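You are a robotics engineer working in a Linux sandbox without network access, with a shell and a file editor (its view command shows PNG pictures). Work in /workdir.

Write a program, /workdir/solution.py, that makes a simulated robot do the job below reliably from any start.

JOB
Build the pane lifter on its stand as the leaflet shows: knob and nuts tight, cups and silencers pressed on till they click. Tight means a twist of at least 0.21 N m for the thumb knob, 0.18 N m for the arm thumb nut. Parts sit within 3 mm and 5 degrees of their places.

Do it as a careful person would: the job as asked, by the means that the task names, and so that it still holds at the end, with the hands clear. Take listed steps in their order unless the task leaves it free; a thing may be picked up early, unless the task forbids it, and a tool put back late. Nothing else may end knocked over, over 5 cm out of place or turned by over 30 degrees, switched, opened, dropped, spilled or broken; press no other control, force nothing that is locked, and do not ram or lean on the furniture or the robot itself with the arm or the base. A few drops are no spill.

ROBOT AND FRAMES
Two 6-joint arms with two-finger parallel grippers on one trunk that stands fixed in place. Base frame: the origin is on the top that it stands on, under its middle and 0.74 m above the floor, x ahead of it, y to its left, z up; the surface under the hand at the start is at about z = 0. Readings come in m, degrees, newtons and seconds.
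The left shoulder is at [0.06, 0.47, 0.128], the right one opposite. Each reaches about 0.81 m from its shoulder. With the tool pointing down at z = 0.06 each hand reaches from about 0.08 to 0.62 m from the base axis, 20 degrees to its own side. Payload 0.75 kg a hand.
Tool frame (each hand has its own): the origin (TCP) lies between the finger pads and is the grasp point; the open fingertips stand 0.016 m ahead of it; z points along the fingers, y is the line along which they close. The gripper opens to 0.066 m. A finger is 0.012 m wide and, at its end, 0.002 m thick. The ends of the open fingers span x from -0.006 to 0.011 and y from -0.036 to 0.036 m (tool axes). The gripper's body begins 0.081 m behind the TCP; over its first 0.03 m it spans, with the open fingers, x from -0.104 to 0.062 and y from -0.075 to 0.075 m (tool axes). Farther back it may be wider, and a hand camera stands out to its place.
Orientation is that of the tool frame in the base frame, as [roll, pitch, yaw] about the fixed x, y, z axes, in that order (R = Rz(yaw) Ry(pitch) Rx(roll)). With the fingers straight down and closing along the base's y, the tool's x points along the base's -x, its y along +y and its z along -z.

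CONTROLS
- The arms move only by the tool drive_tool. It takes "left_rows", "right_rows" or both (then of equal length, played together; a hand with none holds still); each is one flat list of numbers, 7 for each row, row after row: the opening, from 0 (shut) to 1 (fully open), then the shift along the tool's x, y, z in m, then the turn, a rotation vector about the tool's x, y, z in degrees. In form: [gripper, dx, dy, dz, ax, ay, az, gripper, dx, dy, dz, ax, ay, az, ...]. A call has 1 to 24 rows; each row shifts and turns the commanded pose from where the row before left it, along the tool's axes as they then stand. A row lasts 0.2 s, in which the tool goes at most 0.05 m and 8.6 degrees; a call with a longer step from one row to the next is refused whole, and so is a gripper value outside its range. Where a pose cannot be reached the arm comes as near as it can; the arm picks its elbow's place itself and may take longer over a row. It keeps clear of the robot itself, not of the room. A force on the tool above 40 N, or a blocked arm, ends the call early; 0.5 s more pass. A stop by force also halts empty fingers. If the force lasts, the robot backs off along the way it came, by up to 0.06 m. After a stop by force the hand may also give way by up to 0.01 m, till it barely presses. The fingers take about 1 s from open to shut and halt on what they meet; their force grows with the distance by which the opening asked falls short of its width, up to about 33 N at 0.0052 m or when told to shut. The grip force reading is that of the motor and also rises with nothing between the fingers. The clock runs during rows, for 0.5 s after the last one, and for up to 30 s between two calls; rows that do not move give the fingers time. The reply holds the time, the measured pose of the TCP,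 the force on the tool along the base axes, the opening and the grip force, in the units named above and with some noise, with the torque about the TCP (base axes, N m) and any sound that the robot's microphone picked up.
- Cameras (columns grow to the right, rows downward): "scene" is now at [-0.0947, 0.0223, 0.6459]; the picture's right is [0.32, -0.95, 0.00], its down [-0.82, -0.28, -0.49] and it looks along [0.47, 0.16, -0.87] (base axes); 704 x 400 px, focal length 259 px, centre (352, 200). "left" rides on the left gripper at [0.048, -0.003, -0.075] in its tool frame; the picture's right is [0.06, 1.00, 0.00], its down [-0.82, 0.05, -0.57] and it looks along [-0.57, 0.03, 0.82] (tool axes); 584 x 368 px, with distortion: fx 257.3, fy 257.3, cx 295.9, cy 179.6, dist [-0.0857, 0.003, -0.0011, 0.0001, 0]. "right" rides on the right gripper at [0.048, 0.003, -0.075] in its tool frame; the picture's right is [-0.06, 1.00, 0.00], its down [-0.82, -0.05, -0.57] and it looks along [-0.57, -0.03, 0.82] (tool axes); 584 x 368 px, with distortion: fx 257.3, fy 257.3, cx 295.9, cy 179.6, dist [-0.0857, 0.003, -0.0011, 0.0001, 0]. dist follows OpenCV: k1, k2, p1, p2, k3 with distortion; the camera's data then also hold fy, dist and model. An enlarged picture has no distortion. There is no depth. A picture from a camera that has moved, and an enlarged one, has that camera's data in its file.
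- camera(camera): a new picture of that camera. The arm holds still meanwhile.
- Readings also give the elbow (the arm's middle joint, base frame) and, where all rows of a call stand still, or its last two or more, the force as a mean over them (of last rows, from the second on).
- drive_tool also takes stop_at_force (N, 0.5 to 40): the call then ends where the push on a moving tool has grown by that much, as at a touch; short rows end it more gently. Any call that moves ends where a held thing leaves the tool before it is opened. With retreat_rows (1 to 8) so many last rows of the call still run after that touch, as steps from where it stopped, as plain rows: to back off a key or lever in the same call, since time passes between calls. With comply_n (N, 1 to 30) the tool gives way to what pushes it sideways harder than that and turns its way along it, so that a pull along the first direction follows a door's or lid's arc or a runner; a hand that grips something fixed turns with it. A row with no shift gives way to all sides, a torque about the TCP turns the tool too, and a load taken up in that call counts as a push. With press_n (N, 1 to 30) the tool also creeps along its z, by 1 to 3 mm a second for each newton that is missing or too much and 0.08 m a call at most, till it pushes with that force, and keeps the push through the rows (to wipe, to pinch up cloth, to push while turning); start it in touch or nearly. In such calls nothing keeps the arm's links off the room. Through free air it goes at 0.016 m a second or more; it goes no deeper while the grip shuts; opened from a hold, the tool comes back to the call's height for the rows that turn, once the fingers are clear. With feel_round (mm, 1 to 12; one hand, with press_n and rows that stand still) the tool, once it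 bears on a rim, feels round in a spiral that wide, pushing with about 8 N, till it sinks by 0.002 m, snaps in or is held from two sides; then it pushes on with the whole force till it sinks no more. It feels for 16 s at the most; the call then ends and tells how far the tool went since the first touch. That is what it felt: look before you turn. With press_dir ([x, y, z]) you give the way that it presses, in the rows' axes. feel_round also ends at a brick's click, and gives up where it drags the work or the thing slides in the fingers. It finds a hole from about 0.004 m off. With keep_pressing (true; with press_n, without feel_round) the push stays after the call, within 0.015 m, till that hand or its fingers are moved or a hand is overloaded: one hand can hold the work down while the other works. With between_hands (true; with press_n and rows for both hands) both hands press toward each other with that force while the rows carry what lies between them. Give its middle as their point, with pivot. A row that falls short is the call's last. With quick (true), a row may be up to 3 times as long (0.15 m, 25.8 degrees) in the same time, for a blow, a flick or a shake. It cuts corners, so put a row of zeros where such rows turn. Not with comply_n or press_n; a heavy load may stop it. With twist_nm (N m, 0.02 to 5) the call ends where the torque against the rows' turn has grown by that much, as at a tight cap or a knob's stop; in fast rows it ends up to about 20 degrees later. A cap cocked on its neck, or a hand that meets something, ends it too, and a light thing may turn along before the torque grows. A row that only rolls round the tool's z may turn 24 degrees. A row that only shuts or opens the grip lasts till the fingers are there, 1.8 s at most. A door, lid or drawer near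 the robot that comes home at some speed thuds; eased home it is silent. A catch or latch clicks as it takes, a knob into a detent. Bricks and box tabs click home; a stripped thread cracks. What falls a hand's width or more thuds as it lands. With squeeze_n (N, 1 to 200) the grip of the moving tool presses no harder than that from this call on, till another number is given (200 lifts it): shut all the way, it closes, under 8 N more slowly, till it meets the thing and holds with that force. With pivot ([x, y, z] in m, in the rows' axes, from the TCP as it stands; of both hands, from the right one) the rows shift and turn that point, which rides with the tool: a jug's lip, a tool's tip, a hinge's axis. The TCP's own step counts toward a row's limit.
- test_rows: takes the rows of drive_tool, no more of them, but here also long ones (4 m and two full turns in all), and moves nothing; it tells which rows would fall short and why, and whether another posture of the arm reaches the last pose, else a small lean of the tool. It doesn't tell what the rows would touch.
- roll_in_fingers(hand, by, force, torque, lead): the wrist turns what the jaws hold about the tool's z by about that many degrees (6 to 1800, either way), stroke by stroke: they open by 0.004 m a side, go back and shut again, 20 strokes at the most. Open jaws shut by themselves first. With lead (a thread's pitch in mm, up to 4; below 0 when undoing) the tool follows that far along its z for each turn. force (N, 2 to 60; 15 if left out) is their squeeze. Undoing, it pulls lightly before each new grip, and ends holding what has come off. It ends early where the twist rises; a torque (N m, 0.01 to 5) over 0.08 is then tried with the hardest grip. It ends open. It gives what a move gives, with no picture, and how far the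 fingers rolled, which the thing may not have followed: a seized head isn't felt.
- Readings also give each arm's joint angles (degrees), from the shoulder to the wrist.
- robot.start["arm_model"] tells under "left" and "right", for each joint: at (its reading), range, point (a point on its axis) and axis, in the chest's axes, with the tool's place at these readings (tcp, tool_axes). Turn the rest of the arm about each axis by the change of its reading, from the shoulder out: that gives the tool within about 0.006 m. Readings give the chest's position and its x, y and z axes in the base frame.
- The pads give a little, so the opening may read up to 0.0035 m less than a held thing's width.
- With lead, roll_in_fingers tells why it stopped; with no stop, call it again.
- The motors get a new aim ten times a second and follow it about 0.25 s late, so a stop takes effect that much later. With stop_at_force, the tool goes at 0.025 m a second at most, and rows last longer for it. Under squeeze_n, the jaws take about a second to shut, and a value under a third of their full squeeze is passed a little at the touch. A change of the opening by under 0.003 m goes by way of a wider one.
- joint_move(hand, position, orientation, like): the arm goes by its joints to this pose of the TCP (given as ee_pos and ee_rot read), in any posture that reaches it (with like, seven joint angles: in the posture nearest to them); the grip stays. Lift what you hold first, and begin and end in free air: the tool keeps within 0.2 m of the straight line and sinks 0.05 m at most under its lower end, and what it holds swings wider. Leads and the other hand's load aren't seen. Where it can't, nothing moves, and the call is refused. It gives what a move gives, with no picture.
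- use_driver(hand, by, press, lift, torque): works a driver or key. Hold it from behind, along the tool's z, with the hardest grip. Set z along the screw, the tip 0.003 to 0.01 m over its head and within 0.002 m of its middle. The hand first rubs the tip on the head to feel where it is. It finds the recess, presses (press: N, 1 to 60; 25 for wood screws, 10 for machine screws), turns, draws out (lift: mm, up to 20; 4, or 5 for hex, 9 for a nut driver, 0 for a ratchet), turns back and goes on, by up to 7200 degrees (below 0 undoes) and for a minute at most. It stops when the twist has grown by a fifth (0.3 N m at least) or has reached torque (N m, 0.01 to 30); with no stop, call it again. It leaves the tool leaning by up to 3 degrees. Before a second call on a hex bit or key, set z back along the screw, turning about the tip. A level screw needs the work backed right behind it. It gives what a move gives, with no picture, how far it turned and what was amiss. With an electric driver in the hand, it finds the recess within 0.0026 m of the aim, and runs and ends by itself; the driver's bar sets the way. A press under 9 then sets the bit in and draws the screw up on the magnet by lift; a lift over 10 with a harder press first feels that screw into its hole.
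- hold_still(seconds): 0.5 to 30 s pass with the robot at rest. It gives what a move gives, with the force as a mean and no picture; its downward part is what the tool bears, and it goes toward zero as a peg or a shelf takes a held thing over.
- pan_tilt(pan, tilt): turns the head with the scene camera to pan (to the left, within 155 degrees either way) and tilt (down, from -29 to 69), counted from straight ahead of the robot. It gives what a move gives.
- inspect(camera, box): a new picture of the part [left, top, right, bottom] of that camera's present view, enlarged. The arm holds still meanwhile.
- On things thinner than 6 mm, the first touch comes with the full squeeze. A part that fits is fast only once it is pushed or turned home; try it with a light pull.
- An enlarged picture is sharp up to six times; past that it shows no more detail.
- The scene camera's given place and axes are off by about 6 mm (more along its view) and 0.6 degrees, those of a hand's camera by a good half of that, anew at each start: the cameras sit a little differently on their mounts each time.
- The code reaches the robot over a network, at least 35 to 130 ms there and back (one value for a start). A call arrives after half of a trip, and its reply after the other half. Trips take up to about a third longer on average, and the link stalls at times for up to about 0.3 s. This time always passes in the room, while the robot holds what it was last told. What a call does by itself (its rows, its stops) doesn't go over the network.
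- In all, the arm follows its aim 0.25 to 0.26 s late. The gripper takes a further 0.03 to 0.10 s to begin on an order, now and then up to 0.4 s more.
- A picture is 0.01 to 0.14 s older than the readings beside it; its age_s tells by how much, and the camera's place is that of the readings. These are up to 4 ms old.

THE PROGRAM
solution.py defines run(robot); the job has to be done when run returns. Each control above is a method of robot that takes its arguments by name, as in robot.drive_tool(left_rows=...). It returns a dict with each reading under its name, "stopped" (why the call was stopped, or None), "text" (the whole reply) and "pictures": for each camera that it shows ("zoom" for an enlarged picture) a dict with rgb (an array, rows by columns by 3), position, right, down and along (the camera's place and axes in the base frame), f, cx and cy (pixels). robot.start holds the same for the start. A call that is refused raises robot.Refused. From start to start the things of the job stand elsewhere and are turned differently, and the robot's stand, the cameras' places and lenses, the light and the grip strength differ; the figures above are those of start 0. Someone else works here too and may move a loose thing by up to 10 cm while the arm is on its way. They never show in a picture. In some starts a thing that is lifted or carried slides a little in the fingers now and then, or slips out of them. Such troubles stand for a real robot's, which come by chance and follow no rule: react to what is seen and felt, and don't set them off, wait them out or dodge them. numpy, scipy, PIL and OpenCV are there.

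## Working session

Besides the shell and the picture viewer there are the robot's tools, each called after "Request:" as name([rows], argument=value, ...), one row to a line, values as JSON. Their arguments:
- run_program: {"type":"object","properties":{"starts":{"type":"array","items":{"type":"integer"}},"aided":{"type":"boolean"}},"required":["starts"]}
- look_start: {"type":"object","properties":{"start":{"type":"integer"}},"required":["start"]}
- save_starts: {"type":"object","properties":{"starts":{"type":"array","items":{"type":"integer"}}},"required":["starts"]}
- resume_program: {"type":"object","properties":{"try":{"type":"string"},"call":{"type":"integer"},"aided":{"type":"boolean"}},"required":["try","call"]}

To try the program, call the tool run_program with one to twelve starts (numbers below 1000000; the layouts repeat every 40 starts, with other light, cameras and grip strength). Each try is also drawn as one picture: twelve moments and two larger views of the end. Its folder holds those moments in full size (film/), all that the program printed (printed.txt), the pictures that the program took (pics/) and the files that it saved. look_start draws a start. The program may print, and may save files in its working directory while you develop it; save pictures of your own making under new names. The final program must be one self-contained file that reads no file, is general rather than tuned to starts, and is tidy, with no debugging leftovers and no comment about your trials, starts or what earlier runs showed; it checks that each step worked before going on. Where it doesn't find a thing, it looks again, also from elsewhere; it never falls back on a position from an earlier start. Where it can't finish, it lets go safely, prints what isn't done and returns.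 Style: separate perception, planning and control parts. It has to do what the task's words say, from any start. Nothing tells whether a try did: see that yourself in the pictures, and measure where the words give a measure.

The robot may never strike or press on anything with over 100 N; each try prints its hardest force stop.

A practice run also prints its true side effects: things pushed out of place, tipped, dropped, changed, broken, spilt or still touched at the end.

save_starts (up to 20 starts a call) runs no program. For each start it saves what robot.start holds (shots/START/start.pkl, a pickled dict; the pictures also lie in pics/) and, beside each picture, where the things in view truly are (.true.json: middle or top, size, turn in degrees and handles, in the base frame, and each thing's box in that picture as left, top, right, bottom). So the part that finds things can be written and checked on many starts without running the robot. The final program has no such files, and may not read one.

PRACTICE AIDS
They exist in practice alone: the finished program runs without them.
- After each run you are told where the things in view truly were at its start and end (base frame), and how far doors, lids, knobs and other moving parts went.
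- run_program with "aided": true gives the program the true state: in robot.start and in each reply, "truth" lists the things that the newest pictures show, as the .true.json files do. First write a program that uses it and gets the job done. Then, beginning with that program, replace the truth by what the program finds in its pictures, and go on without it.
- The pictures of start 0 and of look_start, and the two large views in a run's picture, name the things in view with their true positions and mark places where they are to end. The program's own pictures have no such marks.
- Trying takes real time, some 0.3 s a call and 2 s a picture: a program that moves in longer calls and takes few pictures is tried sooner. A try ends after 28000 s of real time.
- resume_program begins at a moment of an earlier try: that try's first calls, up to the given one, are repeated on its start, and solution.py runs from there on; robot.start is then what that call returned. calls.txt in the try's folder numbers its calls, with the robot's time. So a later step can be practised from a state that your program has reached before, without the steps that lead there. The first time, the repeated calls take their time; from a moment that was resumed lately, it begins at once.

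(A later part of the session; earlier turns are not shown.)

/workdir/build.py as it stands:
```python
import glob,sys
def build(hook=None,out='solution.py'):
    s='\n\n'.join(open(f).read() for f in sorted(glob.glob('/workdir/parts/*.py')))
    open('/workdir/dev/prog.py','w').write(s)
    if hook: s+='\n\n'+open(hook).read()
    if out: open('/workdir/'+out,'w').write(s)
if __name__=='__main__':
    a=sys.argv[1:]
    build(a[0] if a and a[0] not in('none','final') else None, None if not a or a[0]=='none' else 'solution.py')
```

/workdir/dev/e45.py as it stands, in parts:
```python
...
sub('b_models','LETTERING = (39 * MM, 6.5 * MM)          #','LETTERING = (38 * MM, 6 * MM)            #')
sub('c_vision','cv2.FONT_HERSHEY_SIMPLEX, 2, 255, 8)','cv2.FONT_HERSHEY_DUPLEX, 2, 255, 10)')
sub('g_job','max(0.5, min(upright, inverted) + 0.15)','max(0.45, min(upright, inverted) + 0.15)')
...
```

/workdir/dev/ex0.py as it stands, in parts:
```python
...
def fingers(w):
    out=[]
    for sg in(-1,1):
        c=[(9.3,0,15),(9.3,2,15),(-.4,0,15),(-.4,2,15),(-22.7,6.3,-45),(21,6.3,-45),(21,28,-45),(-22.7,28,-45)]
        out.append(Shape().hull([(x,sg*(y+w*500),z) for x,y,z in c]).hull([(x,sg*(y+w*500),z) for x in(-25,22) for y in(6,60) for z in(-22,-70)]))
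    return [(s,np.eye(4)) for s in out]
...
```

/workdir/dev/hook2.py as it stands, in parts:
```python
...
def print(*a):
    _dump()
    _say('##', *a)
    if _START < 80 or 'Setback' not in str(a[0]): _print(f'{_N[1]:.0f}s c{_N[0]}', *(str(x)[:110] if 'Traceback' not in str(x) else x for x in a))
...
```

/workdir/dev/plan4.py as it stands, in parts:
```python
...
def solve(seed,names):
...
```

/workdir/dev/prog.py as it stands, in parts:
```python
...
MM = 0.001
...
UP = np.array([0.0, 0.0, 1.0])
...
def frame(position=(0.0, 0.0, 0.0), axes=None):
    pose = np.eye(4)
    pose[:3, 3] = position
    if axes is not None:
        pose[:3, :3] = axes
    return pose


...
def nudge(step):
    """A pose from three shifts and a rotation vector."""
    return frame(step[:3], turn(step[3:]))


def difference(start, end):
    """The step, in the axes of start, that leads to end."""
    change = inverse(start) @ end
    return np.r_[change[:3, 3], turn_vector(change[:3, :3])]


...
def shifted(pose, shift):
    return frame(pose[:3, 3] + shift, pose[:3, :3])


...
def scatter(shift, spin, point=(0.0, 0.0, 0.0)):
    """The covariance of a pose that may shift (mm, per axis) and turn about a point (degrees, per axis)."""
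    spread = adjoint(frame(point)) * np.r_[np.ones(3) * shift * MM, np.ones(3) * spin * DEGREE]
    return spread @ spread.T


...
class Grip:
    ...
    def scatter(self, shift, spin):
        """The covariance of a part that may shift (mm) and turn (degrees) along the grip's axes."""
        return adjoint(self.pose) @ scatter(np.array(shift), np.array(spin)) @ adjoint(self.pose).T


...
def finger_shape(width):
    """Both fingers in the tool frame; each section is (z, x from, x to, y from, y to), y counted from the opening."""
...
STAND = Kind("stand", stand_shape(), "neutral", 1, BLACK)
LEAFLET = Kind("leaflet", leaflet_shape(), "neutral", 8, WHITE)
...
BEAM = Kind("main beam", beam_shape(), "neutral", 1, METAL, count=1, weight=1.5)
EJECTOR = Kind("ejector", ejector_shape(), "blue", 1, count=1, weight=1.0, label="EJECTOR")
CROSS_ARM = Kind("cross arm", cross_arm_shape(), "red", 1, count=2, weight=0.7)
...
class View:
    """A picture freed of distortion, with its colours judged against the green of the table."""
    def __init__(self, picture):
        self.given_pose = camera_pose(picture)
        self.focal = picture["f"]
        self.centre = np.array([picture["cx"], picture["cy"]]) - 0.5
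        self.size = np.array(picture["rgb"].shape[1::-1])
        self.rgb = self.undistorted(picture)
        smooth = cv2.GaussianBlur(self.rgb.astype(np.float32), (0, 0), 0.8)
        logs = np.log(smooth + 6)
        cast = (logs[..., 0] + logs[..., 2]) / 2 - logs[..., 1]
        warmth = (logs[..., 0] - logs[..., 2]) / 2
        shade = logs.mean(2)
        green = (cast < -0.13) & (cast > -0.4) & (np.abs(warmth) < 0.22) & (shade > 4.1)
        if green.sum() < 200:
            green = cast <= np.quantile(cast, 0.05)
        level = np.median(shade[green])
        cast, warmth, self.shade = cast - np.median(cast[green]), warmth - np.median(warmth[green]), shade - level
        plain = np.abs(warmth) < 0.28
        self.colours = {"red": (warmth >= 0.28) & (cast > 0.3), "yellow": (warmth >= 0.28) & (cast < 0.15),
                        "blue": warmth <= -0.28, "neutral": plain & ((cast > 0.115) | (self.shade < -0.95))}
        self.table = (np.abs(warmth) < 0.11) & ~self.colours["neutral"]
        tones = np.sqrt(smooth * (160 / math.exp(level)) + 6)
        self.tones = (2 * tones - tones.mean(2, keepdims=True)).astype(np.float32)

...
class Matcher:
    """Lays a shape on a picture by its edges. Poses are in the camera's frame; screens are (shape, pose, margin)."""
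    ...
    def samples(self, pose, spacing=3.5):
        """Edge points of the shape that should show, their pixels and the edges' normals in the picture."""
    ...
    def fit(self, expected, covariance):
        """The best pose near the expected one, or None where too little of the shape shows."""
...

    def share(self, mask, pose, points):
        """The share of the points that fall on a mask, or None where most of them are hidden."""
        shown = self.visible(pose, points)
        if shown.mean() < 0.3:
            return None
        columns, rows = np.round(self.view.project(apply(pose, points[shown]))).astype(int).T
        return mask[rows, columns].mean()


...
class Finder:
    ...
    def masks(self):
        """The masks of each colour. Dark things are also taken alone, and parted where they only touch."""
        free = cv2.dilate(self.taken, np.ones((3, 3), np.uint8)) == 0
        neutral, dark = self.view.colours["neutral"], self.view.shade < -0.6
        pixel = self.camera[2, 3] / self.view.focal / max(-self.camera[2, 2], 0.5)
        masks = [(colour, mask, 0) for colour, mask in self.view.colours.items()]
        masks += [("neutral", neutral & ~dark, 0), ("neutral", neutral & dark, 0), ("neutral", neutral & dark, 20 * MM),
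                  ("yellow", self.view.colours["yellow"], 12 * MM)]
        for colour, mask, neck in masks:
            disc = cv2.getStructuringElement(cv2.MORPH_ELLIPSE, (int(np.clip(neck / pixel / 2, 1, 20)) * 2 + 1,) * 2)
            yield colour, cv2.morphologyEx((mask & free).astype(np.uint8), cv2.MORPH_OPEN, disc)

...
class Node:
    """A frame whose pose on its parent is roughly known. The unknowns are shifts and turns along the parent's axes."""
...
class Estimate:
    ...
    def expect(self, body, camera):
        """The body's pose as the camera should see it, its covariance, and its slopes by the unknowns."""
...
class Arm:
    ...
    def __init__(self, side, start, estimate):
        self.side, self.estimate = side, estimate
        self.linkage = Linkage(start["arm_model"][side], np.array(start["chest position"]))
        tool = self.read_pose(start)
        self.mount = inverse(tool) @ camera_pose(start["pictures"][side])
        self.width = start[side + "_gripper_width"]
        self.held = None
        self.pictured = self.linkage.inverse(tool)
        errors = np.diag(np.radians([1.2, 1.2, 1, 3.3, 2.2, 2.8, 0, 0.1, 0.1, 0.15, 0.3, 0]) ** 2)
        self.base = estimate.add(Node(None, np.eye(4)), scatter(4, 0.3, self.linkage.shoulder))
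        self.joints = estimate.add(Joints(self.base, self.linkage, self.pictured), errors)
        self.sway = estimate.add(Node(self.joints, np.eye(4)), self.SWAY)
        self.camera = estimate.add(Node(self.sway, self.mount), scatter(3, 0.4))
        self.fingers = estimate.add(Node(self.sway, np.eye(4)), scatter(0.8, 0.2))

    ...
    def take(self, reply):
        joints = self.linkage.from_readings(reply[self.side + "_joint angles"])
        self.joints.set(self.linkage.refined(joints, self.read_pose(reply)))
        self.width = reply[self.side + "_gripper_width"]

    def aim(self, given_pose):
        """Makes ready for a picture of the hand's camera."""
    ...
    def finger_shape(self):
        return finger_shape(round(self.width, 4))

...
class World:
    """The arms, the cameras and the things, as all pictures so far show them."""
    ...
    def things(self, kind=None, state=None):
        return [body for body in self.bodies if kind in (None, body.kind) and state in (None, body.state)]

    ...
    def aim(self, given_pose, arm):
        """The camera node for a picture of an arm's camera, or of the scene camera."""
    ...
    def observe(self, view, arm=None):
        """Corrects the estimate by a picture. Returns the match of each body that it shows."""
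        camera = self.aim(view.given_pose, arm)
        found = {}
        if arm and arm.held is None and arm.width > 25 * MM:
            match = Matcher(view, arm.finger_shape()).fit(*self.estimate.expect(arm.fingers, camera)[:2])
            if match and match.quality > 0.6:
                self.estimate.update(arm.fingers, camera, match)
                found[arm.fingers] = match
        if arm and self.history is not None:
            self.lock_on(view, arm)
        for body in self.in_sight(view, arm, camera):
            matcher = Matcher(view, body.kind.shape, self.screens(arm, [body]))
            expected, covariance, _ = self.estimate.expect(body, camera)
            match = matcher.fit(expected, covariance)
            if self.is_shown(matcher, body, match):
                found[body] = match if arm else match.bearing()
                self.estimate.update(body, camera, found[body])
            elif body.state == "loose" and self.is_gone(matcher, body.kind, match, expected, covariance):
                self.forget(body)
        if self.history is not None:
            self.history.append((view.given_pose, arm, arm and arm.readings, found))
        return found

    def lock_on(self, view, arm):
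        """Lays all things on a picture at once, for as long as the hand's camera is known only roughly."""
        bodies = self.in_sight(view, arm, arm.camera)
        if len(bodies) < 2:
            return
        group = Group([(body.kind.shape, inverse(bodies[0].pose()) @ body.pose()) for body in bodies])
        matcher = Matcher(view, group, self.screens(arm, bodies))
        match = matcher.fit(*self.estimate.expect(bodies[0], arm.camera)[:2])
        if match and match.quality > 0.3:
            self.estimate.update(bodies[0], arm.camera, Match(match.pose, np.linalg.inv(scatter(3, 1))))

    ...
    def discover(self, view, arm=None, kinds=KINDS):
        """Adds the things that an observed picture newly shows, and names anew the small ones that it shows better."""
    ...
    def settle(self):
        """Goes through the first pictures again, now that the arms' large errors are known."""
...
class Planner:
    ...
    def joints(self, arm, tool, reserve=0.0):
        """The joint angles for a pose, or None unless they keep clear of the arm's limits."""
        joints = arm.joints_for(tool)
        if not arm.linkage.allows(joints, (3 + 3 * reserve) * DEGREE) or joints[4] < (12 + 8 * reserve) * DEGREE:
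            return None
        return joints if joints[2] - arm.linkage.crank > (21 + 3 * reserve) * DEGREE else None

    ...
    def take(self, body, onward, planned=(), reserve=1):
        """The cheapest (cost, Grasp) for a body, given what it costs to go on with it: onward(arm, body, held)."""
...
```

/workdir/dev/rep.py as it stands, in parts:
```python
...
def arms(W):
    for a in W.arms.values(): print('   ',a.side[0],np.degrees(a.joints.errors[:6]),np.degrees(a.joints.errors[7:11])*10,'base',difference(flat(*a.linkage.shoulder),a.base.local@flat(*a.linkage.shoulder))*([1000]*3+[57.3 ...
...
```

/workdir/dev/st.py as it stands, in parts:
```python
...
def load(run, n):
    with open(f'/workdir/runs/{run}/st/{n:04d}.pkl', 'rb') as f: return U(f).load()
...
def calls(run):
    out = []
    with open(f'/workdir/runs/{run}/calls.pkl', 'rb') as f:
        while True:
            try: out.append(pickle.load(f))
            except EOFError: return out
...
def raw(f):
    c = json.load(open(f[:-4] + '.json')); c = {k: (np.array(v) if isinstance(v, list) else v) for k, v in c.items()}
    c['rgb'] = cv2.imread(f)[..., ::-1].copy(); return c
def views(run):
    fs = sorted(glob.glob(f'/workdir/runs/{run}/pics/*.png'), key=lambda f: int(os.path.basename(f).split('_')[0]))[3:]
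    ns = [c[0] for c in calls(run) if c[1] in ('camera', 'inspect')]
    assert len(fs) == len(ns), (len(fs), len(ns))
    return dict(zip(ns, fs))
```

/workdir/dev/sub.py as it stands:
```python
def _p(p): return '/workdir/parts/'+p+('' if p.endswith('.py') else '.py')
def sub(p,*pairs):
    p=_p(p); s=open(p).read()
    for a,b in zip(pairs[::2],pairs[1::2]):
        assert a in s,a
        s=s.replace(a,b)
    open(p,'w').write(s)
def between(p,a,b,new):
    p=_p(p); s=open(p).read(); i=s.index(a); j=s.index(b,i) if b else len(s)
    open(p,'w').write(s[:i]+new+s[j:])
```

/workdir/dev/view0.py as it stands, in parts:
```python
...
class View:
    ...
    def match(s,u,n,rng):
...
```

View /tmp/a.png

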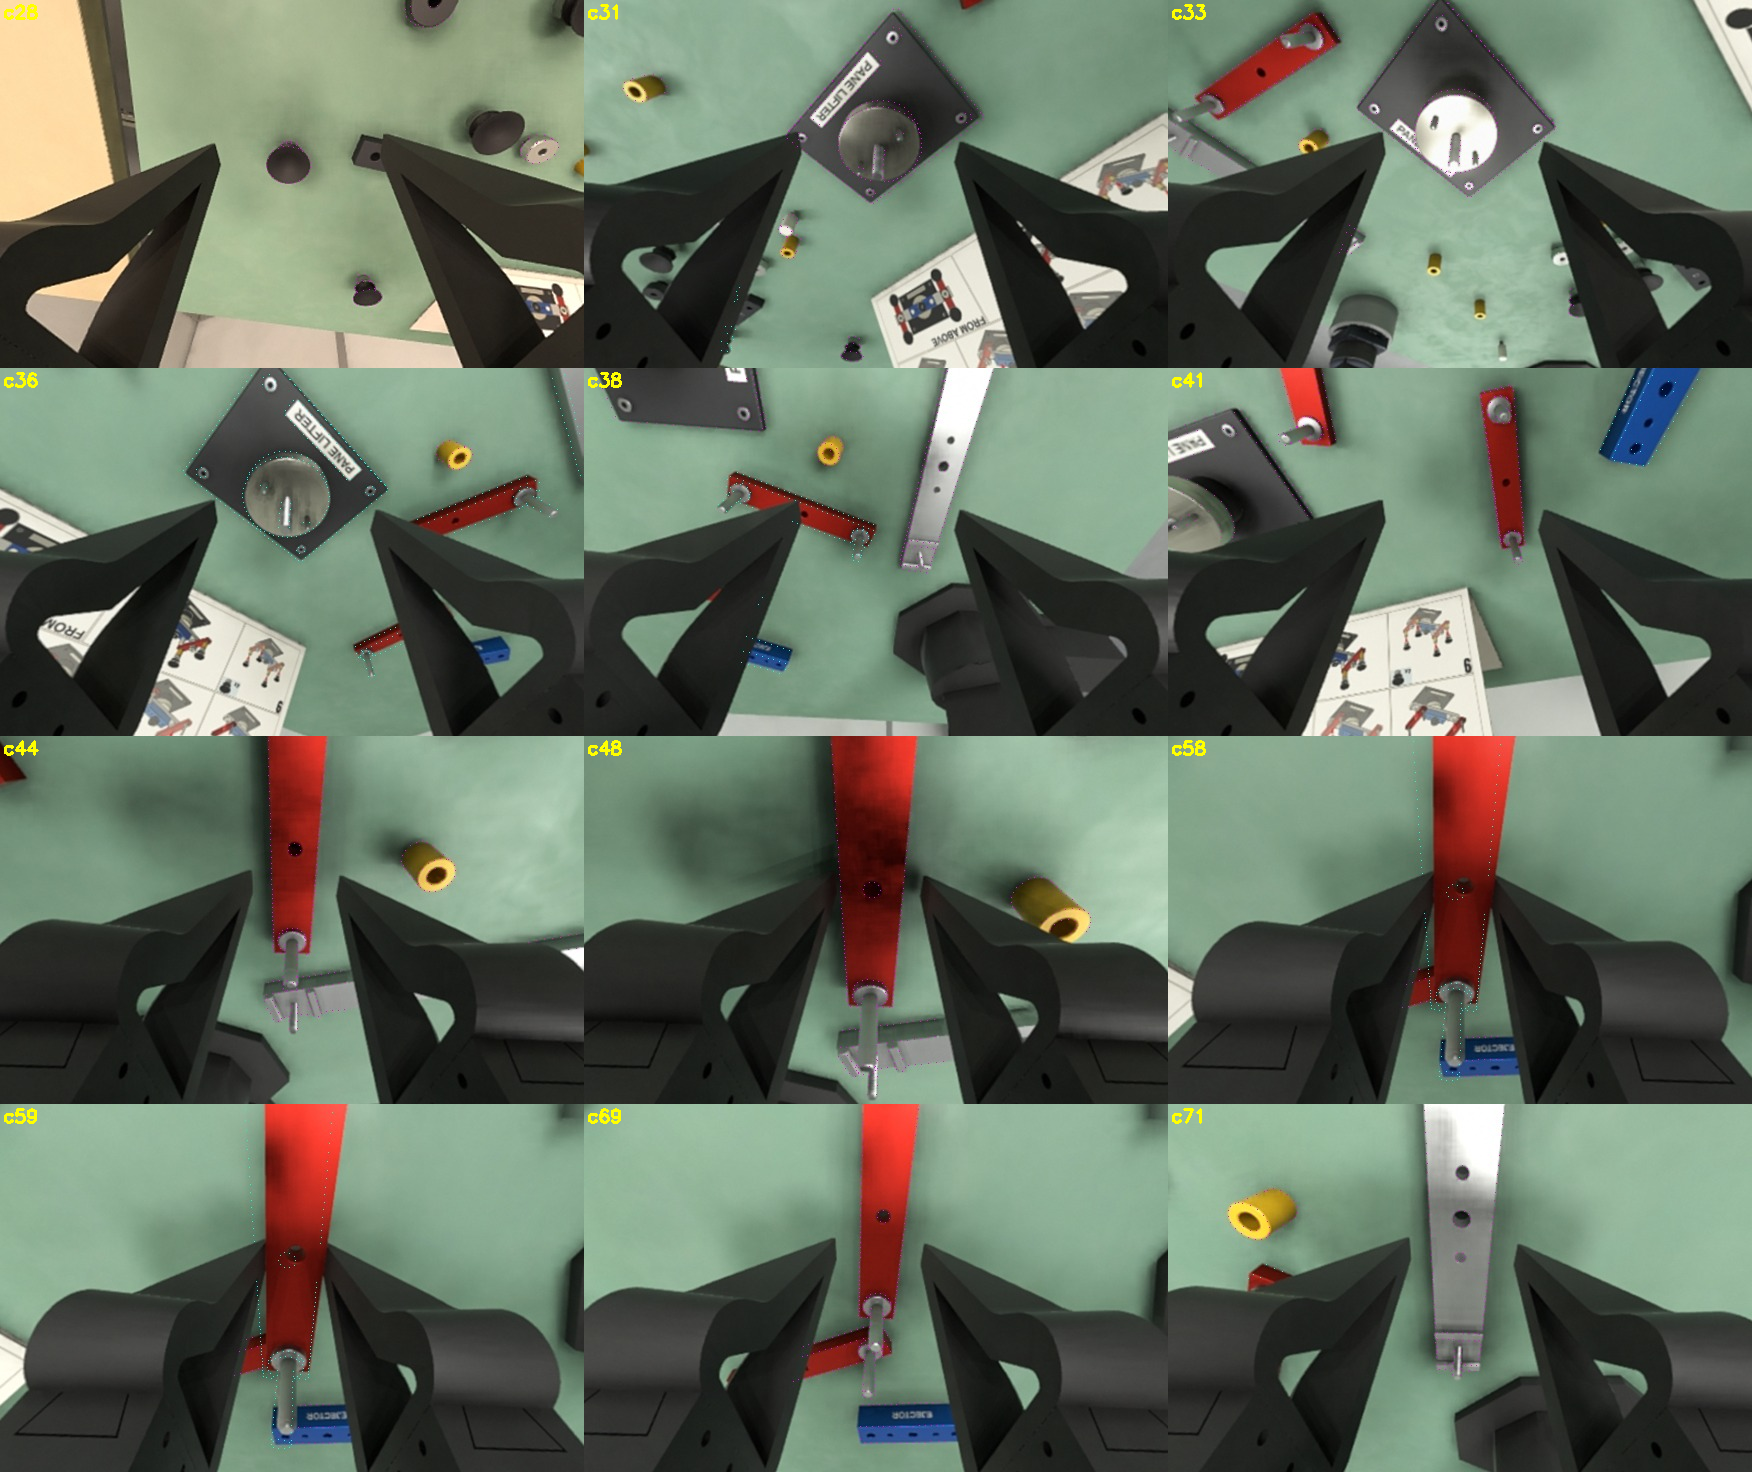

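```bash
cd /workdir/dev; cat > t11.py <<'EOF'
from st import *
np.set_printoptions(precision=2)
run = sys.argv[1]; side = sys.argv[2]
C = calls(run); start = dict(C[0][3]); d = f'/workdir/runs/{run}/pics/'
start['pictures'] = {s: raw(d + f'000_{s}.png') for s in ('left', 'right', 'scene')}
W = World(start); arm = W.arms[side]; V = views(run)
n = next(n for n, f in V.items() if side in f)
last = [c for c in C if c[0] < n and c[1] in ('drive_tool', 'joint_move')][-1]; arm.take(last[3])
v = View(raw(V[n])); cam = W.aim(v.given_pose, arm)
E, cov, _ = W.estimate.expect(arm.fingers, cam); M = Matcher(v, arm.finger_shape())
k = np.r_[1000, 1000, 1000, 57.3, 57.3, 57.3]
m0 = M.fit(E, cov); dd = difference(E, m0.pose); print(n, 'plain', dd * k, m0.quality, 'chi', dd @ np.linalg.solve(cov, dd))
rng = np.random.default_rng(0); R = []
for i in range(150):
    m = M.fit(E @ nudge(np.r_[rng.normal(size=3) * 0.004, 0, 0, 0]), scatter(1, 0.4))
    m = m and M.fit(frame(m.pose[:3, 3], E[:3, :3]), scatter(1, 0.4))
    if m: R.append(m)
R.sort(key=lambda m: -m.quality); S = []
for m in R:
    if all(np.linalg.norm(difference(m.pose, o.pose)[:3]) > 0.001 for o in S): S.append(m); dd = difference(E, m.pose); len(S) < 8 and print(dd * k, '%.2f' % m.quality, 'chi %.1f' % (dd @ np.linalg.solve(cov, dd)))
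ims = []
for pose in (E, m0.pose, S[0].pose, S[1].pose):
    im = cv2.resize((255 * (v.rgb / 255.) ** 0.5).astype(np.uint8), None, fx=2, fy=2, interpolation=cv2.INTER_CUBIC)
    for x in M.samples(pose)[1]: cv2.circle(im, (int(2 * x[0] + 1), int(2 * x[1] + 1)), 1, (255, 0, 255), -1)
    ims.append(im[220:, 130:1040, ::-1])
cv2.imwrite('/tmp/a.png', np.vstack([np.hstack(ims[:2]), np.hstack(ims[2:])]))
EOF
OMP_NUM_THREADS=1 python3 t11.py 045_start200 left
```

```text
31 plain [-8.15 -2.66  1.74 -0.22 -0.06 -1.34] 0.9454545454545454 chi 16.738135437941867
[-8.15 -2.63  1.76 -0.13 -0.   -1.24] 0.95 chi 15.4
[-7.64  3.48  0.89 -0.05  0.14  1.37] 0.93 chi 16.6
[-4.86  0.42 -7.4   0.02 -0.03  0.21] 0.89 chi 8.2
[-7.45  2.89  2.72  0.05  0.07  0.06] 0.78 chi 7.5
[-8.08  2.79 -0.99  0.04  0.04 -0.02] 0.73 chi 7.7
[-6.41 -0.99 -3.05 -0.01 -0.03 -0.45] 0.65 chi 6.2
[-13.29   0.43   0.37   0.07   0.02  -0.01] 0.62 chi 18.3
```

View /tmp/a.png

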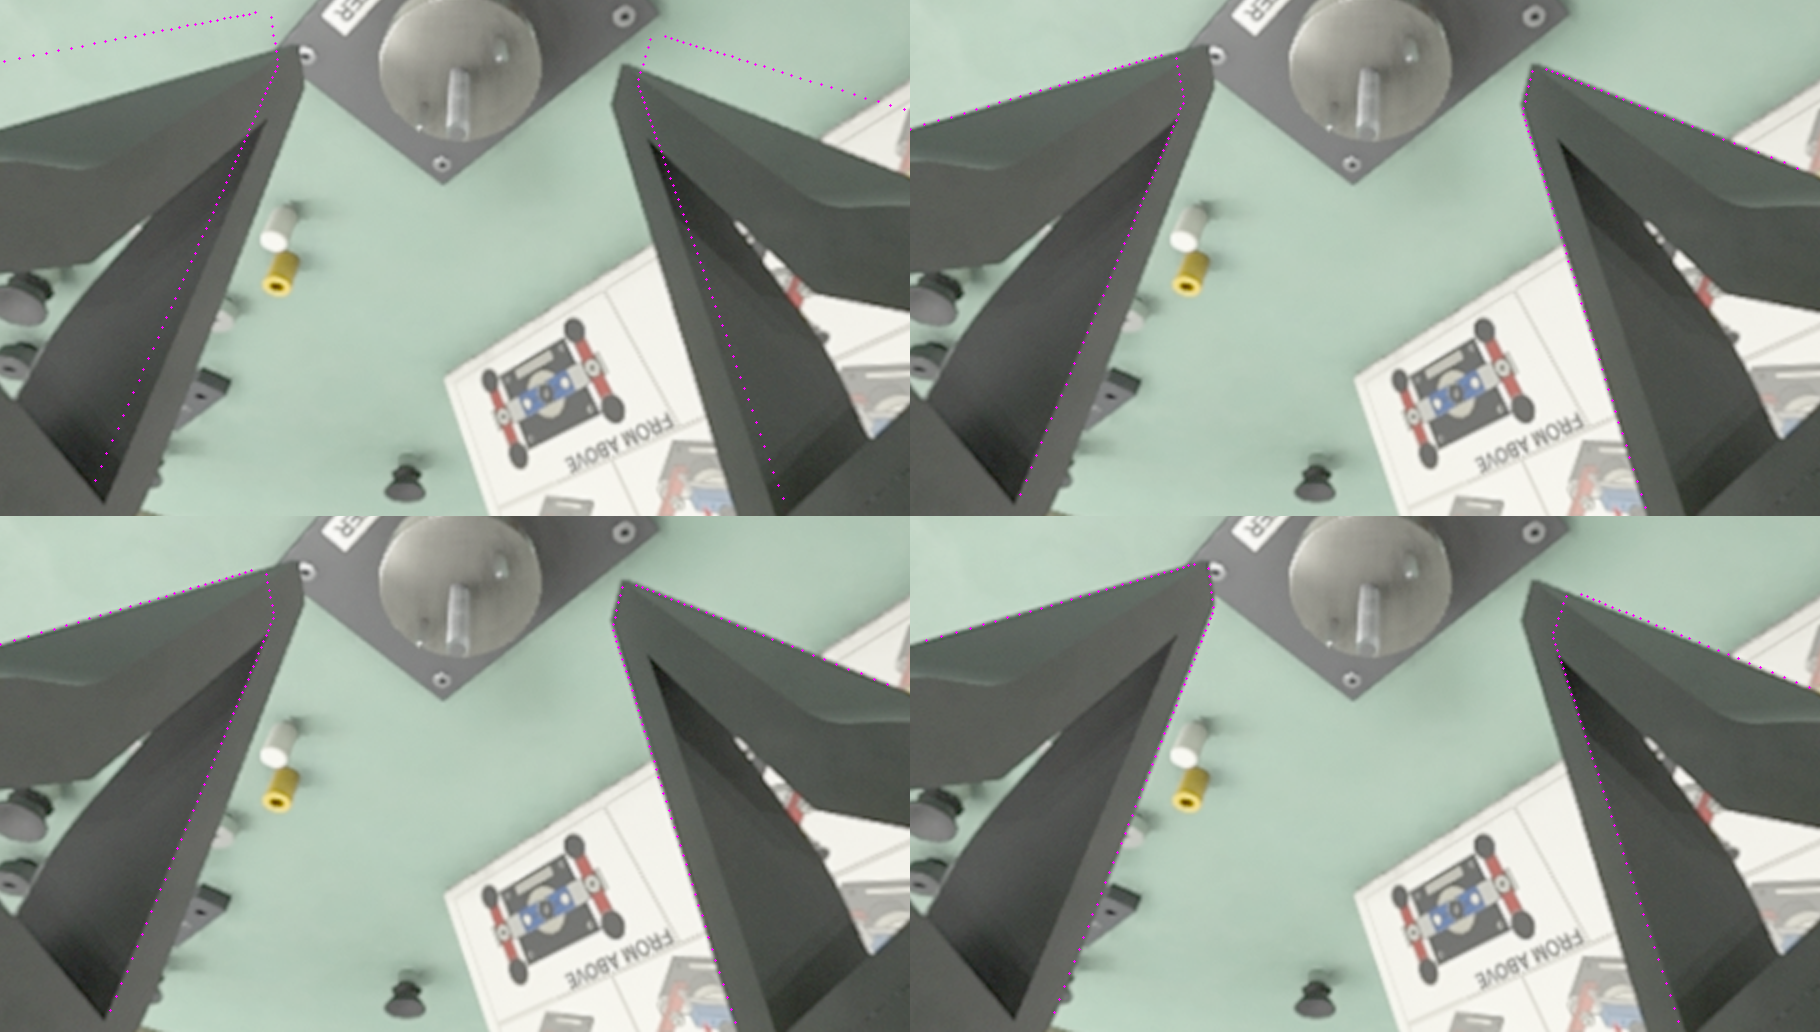

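Request:
save_starts(starts=[400,401,402,403,404,405,406,407,408,409,410,411,412,413,414,415,416,417,418,419])

```text
shots/400: start.pkl, pics/000_scene.true.json, pics/000_right.true.json, pics/000_left.true.json
shots/401: start.pkl, pics/000_scene.true.json, pics/000_right.true.json, pics/000_left.true.json
shots/402: start.pkl, pics/000_scene.true.json, pics/000_right.true.json, pics/000_left.true.json
shots/403: start.pkl, pics/000_scene.true.json, pics/000_right.true.json, pics/000_left.true.json
shots/404: start.pkl, pics/000_scene.true.json, pics/000_right.true.json, pics/000_left.true.json
shots/405: start.pkl, pics/000_scene.true.json, pics/000_right.true.json, pics/000_left.true.json
shots/406: start.pkl, pics/000_scene.true.json, pics/000_right.true.json, pics/000_left.true.json
shots/407: start.pkl, pics/000_scene.true.json, pics/000_right.true.json, pics/000_left.true.json
shots/408: start.pkl, pics/000_scene.true.json, pics/000_right.true.json, pics/000_left.true.json
shots/409: start.pkl, pics/000_scene.true.json, pics/000_right.true.json, pics/000_left.true.json
shots/410: start.pkl, pics/000_scene.true.json, pics/000_right.true.json, pics/000_left.true.json
shots/411: start.pkl, pics/000_scene.true.json, pics/000_right.true.json, pics/000_left.true.json
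shots/412: start.pkl, pics/000_scene.true.json, pics/000_right.true.json, pics/000_left.true.json
shots/413: start.pkl, pics/000_scene.true.json, pics/000_right.true.json, pics/000_left.true.json
shots/414: start.pkl, pics/000_scene.true.json, pics/000_right.true.json, pics/000_left.true.json
shots/415: start.pkl, pics/000_scene.true.json, pics/000_right.true.json, pics/000_left.true.json
shots/416: start.pkl, pics/000_scene.true.json, pics/000_right.true.json, pics/000_left.true.json
shots/417: start.pkl, pics/000_scene.true.json, pics/000_right.true.json, pics/000_left.true.json
shots/418: start.pkl, pics/000_scene.true.json, pics/000_right.true.json, pics/000_left.true.json
shots/419: start.pkl, pics/000_scene.true.json, pics/000_right.true.json, pics/000_left.true.json
```

```bash
cd /workdir/dev; ls ../shots | tr '\n' ' '; ./ev 045_start200 1100 1750; echo; grep -E "tighten|regrip|DONE.*nut|MEND" ../runs/045_start200/log.txt | cut -d' ' -f2- | cut -c1-200
```

```text
0 1 10 11 12 13 14 15 16 17 18 19 2 3 4 400 401 402 403 404 405 406 407 408 409 410 411 412 413 414 415 416 417 418 419 5 6 7 8 9 c1181 ## the left cross arm keeps catching;c1184 MOUNT left cross arm left [359 229 60];c1187 refind held [ 1 0 18] -0 rx0 w23 -> held [-0 2 22 ] -2 rx0 w23.5;c1214 refind held [-1 2 21] -2 rx0 w23 -> held [-0 2 18] 0 rx0 w23.5;c1215 ## the left cross arm has not gone on straight;c1218 PUT upright [400 400] lean 1;c1235 PICK cross arm upright left [402 400 5] lean 0;c1249 MOUNT left cross arm left [359 229 61 ];c1353 ## the left cross arm keeps catching;c1356 MOUNT left cross arm left [359 229 60];c1359 refind held [ 2 1 18] -0 rx-0 w23 -> held [ 0 2 21] -2 rx0 w23.5;c1388 ## the left cross arm has not gone on straight;c1391 PUT upright [400 400] lean 0;c1407 PICK cross arm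 upright left [398 400 5] lean 0;c1420 MOUNT left cross arm left [359 229 61 ];c1421 ## the left arm was stopped: stopped in row 1 (left hand): the held thing left the t;c1422 forget cross arm held [400 404 54];c1427 add cross arm upright [398 407];c1439 PICK cross arm upright left [398 407 5] lean 0;c1452 MOUNT left cross arm left [359 229 61];c1565 ## the left cross arm keeps catching;c1568 MOUNT left cross arm left [359 229 62];c1571 refind held [ 2 1 18] -0 rx0 w23 -> held [ 1 2 21] -2 rx0 w23.4;c1596 refind held [ 1 2 21] -3 rx0 w23 -> held [-0 2 19 ] 1 rx0 w23.4;c1600 DONE left cross arm aside 0 h -0 ang 0.9;c1600 PICK cross arm upright left [141 200 5] lean 0;c1613 MOUNT right cross arm left [354 34 62];c1645 refind held [ 4 0 19] 0 rx0 w23 -> held [ 2 1 22 ] 0 rx0 w23.6;c1649 DONE right cross arm aside 0 h -0 ang 0.8;c1649 PICK nut upright right [ 383 -140 11] lean 0;c1661 PUT upright [120 -40] lean 0;c1678 PICK nut upright left [118 -39 11] lean 0;c1694 MOUNT left nut left [359 229 74];c1709 refind held [ 1 0 15] -0 rx0 w23 -> held [ 3 2 14] 4 rx1 w23.7;c1732 ## the left nut does not seem to sit right;c1735 MEND left nut aside 0 h 3 ang 0.3;c1737 add knob edge [413 16]

c653  regrip w28.6 [ 2.3  1.5 14.7]
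c660  regrip w28.8 [ 2.5  1.4 13.8]
c668  tighten True -91:0.08 -88:0.10 -86:0.22 -83:0.30 -80:0.32 -78:0.36
c675 MEND thumb knob aside 0.4 h 3.7 ang 0.7
c685  regrip w28.9 [ 1.   3.1 14.8]
c693  regrip w28.2 [ 1.8  1.1 14.2]
c720  tighten False 71:0.05 74:0.06 77:0.08 80:0.05 82:0.14 86:0.04 88:0.12 91:0.12 95:0.09 98:0.09 100:0.11 103:0.17 106:0.22 109:0.22 111:0.26 115:0.22 117:0.26 121:0.21 124:0.22 127:0.20 129:0.29 1
c726  regrip w30.2 [ 0.8  1.  15. ]
c733  regrip w30.3 [ 1.8  1.1 14. ]
c740  regrip w30.2 [ 2.1  1.  14.2]
c748  regrip w30.4 [ 0.5  1.  15. ]
c756  tighten True -97:0.18 -94:0.18 -92:0.26 -89:0.30 -86:0.32 -84:0.41
c1716  regrip w22.7 [ 1.8  1.7 14.7]
c1728  tighten True -98:0.18 -96:0.23 -93:0.24 -90:0.22 -87:0.24 -83:0.17 -81:0.23 -78:0.28 -75:0.29 -73:0.36
c1735 MEND left thumb nut aside 0.8 h 3.1 ang 0.3
c1745  regrip w26.2 [-2.2  0.7 14.2]
c1760  tighten False 8:0.05 11:0.05 14:0.06 17:0.08 19:0.18 21:0.31 25:0.18 28:0.24 32:0.08 34:0.20 37:0.25 40:0.23
c1767  regrip w23.2 [ 1.9  2.1 14.4]
c1782  tighten True -114:0.10 -111:0.15 -108:0.18 -105:0.21 -102:0.19 -99:0.17 -96:0.22 -94:0.27 -91:0.30 -88:0.23 -85:0.25 -82:0.26 -79:0.34
c1789 MEND left thumb nut aside 0.7 h 3.6 ang 0.5
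c1799  regrip w22.9 [ 1.4  2.9 14.4]
c1811  tighten True 56:0.10 58:0.20 61:0.16 64:0.20 67:0.22 69:0.26 73:0.21 75:0.28 78:0.33
c1815 DONE left thumb nut aside 0.2 h 1.3 ang 0.4
c1884  regrip w22.7 [ 2.   1.4 14.5]
c1900  tighten True -101:0.09 -98:0.14 -96:0.18 -93:0.20 -90:0.20 -87:0.24 -84:0.27 -81:0.28 -78:0.27 -75:0.26 -72:0.29 -69:0.24 -66:0.26 -63:0.27
c1904 DONE right thumb nut aside 0.3 h 1.8 ang 0.2
```

```bash
cd /workdir/dev; cat > t12.py <<'EOF'
from st import *
import time
np.set_printoptions(precision=1)
k = np.r_[1000, 1000, 1000, 57.3, 57.3, 57.3]
def items():
    for d in sorted(glob.glob('/workdir/shots/*'), key=lambda d: int(os.path.basename(d))):
        s = pickle.load(open(d + '/start.pkl', 'rb')); W = World(s)
        for side, arm in W.arms.items(): yield os.path.basename(d) + side[0], W, arm, View(s['pictures'][side])
    for d in sorted(glob.glob('/workdir/runs/04[35]_start*')):
        run = os.path.basename(d); C = calls(run); start = dict(C[0][3])
        start['pictures'] = {s: raw(d + f'/pics/000_{s}.png') for s in ('left', 'right', 'scene')}
        W = World(start); V = views(run)
        for side, arm in W.arms.items():
            n = next(n for n, f in V.items() if side in os.path.basename(f))
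            arm.take([c for c in C if c[0] < n and c[1] in ('drive_tool', 'joint_move')][-1][3])
            yield 'r' + run[9:] + side[0], W, arm, View(raw(V[n]))
def outline(M, pose):
    _, px, nm = M.samples(pose); v = M.view
    s = [v.shade[tuple(np.round(px + w * nm).astype(int).T[::-1])] for w in (-2.5, 2.5)]
    return np.mean(np.clip(np.abs(s[0] - s[1]), 0, 1)), np.mean((np.maximum(*s) > -0.6) & (np.minimum(*s) < -0.6))
if __name__ == '__main__':
    out = []
    for name, W, arm, v in items():
        cam = W.aim(v.given_pose, arm); E, cov, _ = W.estimate.expect(arm.fingers, cam); M = Matcher(v, arm.finger_shape())
        m0 = M.fit(E, cov)
        R = [M.fit(shifted(E, UP * z * MM), cov) for z in range(-20, 21, 4)]
        R = sorted(((outline(M, m.pose), m) for m in R if m), key=lambda x: -x[0][1] - x[1].quality)
        best = R[0]; other = next((r for r in R if np.linalg.norm(difference(r[1].pose, best[1].pose)[:3]) > 0.002), None)
        d = (best[1].pose - E)[:3, 3] * 1000; dev = np.linalg.norm(difference(m0.pose, best[1].pose)[:3]) * 1000
        out.append((*d, dev, best[0][1], best[1].quality, other[0][1] if other else 0))
        if dev > 1.5 or best[0][1] < 0.7 or other and other[0][1] > best[0][1] - 0.2 or abs(d[2]) > 10:
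            print(name, d, 'dev %.1f' % dev, 'plain %.2f %.2f q%.2f' % (*outline(M, m0.pose), m0.quality), 'best %.2f %.2f q%.2f' % (*best[0], best[1].quality), other and 'other %.2f %.2f q%.2f' % (*other[0], other[1].quality))
    out = np.array(out); np.set_printoptions(precision=2); print(len(out), out.mean(0), out.std(0), out.min(0), out.max(0))
EOF
time OMP_NUM_THREADS=1 python3 t12.py
```

```text
7r [ 1.8  0.6 10.9] dev 0.0 plain 0.91 0.89 q0.99 best 0.91 0.89 q0.99 other 0.75 0.62 q0.95
13r [-0.   1.2 -2.3] dev 0.1 plain 0.78 0.75 q0.93 best 0.78 0.75 q0.93 other 0.57 0.57 q0.61
409l [ 0.6 -1.  10.9] dev 0.0 plain 0.94 0.97 q1.00 best 0.94 0.97 q1.00 other 0.70 0.63 q0.94
r161r [ 0.5  1.  10.5] dev 0.0 plain 0.91 0.90 q0.99 best 0.91 0.90 q0.99 other 0.80 0.62 q0.93
r200l [-0.1  2.8 16.2] dev 11.0 plain 0.83 0.68 q0.95 best 0.96 0.95 q1.00 other 0.83 0.68 q0.95
r208r [-0.5 -1.8 11.9] dev 0.0 plain 0.98 0.99 q1.00 best 0.98 0.99 q1.00 other 0.83 0.67 q0.95
120 [ 0.15 -0.06  1.36  0.15  0.94  0.99  0.64] [2.22 1.88 4.25 0.99 0.05 0.01 0.05] [-6.05 -4.79 -7.    0.    0.75  0.93  0.49] [ 4.96  4.71 16.22 10.99  1.    1.    0.73]
real	2m45.108s
user	2m41.728s
sys	0m3.177s
```

```bash
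cd /workdir/dev; python3 - <<'EOF'
from sub import sub
sub('d_world',
'''Node(self.sway, self.mount), scatter(3, 0.4))''', '''Node(self.sway, self.mount), scatter(np.array([3, 3, 5]), 0.4))''',
'''            match = Matcher(view, arm.finger_shape()).fit(*self.estimate.expect(arm.fingers, camera)[:2])
''','''            match = self.match_fingers(view, arm)
''',
'''    def lock_on(self, view, arm):
''','''    def match_fingers(self, view, arm):
        """Fits the fingers' outline, which their cut-outs resemble: from several distances while that is unsure."""
        matcher = Matcher(view, arm.finger_shape())
        expected, covariance, _ = self.estimate.expect(arm.fingers, arm.camera)
        count = int(math.sqrt(np.trace(covariance[:3, :3])) / (1.5 * MM))
        fits = (matcher.fit(shifted(expected, UP * step * 4 * MM), covariance) for step in range(-count, count + 1))
        return max(filter(None, fits), key=lambda match: match.quality + matcher.contrast(match.pose), default=None)

    def lock_on(self, view, arm):
''')
sub('c_vision',
'''    def share(self, mask, pose, points):
''','''    def contrast(self, pose):
        """The share of the edge points that have dark on one side alone."""
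        _, pixels, normals = self.samples(pose)
        sides = [self.view.dark[tuple(np.round(pixels + way * normals).astype(int).T[::-1])] for way in (-2.5, 2.5)]
        return np.sum(sides[0] != sides[1]) / max(len(pixels), 1)

    def share(self, mask, pose, points):
''',
'''        self.table = (np.abs(warmth) < 0.11) & ~self.colours["neutral"]
''','''        self.table = (np.abs(warmth) < 0.11) & ~self.colours["neutral"]
        self.dark = self.shade < -0.6
''',
'''self.view.colours["neutral"], self.view.shade < -0.6''','''self.view.colours["neutral"], self.view.dark''')
EOF
cd ..; python3 build.py none; cd dev; cat > t13.py <<'EOF'
"""replay of the calibration"""
from st import *
k = np.r_[1000, 1000, 1000, 57.3, 57.3, 57.3]
for run in sys.argv[1:]:
    C = calls(run); start = dict(C[0][3]); d = f'/workdir/runs/{run}/pics/'
    start['pictures'] = {s: raw(d + f'000_{s}.png') for s in ('left', 'right', 'scene')}
    W = World(start); V = views(run); hands = 0
    for n, name, args, r in C[1:]:
        if name in ('drive_tool', 'joint_move', 'pan_tilt'):
            for a in W.arms.values(): a.take(r)
            continue
        v = View(raw(V[n])); arm = W.arms.get(args['camera'])
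        if arm: s = math.sqrt(np.trace(W.estimate.expect(arm.fingers, arm.camera)[1][:3, :3])) * 1000
        found = W.observe(v, arm)
        if name == 'camera' and not arm:
            for kinds in ([LEAFLET], [STAND], [BEAM, EJECTOR, CROSS_ARM]): W.discover(v, kinds=kinds)
        else: W.discover(v, arm)
        if arm:
            hands += 1; print(n, arm.side[0], '%.1f' % s, ' '.join('%s%.2f' % (b.kind.name.split()[-1][:3] if isinstance(b, Body) else 'F', m.quality) for b, m in list(found.items())[:7]))
            if hands == 10: W.settle()
            if hands == 12: break
    for a in W.arms.values():
        print(a.side[0], 'base', difference(frame(a.linkage.shoulder), a.base.local @ frame(a.linkage.shoulder)) * k, 'j', np.degrees(a.joints.errors[:6]), 'cam', difference(a.mount, a.camera.local) * k, 'fin', difference(np.eye(4), a.fingers.local) * k)
    print(W.things(STAND)[0].pose()[:3, 3] * 1000)
EOF
OMP_NUM_THREADS=1 python3 t13.py 045_start200
```

```text
18 r 6.8 F1.00 sta0.97 bea0.92 arm0.81 arm0.89 eje0.97 sle0.86
20 r 0.5 F1.00 sta0.93 bea0.89 arm0.88 arm0.91 eje0.95 sle0.88
23 r 0.4 F1.00 sta0.95 arm0.93
25 r 0.3 F0.98 cup1.00 sil0.90
28 r 0.3 F1.00 cup0.89 cup0.98 nut0.91 kno0.92 cup0.92
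31 l 6.8 F1.00 sta0.94 sil0.92 sle0.90 cup0.79 sle0.81 nut0.70
33 l 0.5 F1.00 sta0.87 bea0.90 arm0.71 cup0.88 sle0.95 sle0.93
36 l 0.4 F1.00 sta0.94 arm0.66 arm0.76 sle0.91
38 l 0.3 F0.95 bea0.69 arm0.84 eje0.72 sle0.90 sta0.91
41 l 0.3 F1.00 arm0.91 sta0.85 eje0.75 arm0.89
44 l 0.3 F0.98 arm0.89 bea0.94 sle0.98
48 l 0.3 F0.94 arm0.88 bea0.90 sle0.98
l base [-0.5  2.3 -0.3  0.1 -0.3  0. ] j [ 0.4  1.  -0.7 -0.9  1.6  0. ] cam [  0.4  -1.7 -15.3   0.   -0.   -0.2] fin [-1.4  0.3  0.3  0.3 -0.   0. ]
r base [ 5.1 -0.5  1.6 -0.   0.1 -0.1] j [-1.  -0.1  0.3  2.9  1.6  2.3] cam [-0.8 -3.4 -4.9 -0.1 -0.3  0.1] fin [-0.1  0.3  0.2 -0.1 -0.  -0. ]
[356.7 131.7   0.2]
```

```bash
cd /workdir; cp -r parts parts_046; python3 build.py dev/hook.py; awk 'length>120' dev/prog.py | wc -l
```

```text
0
```

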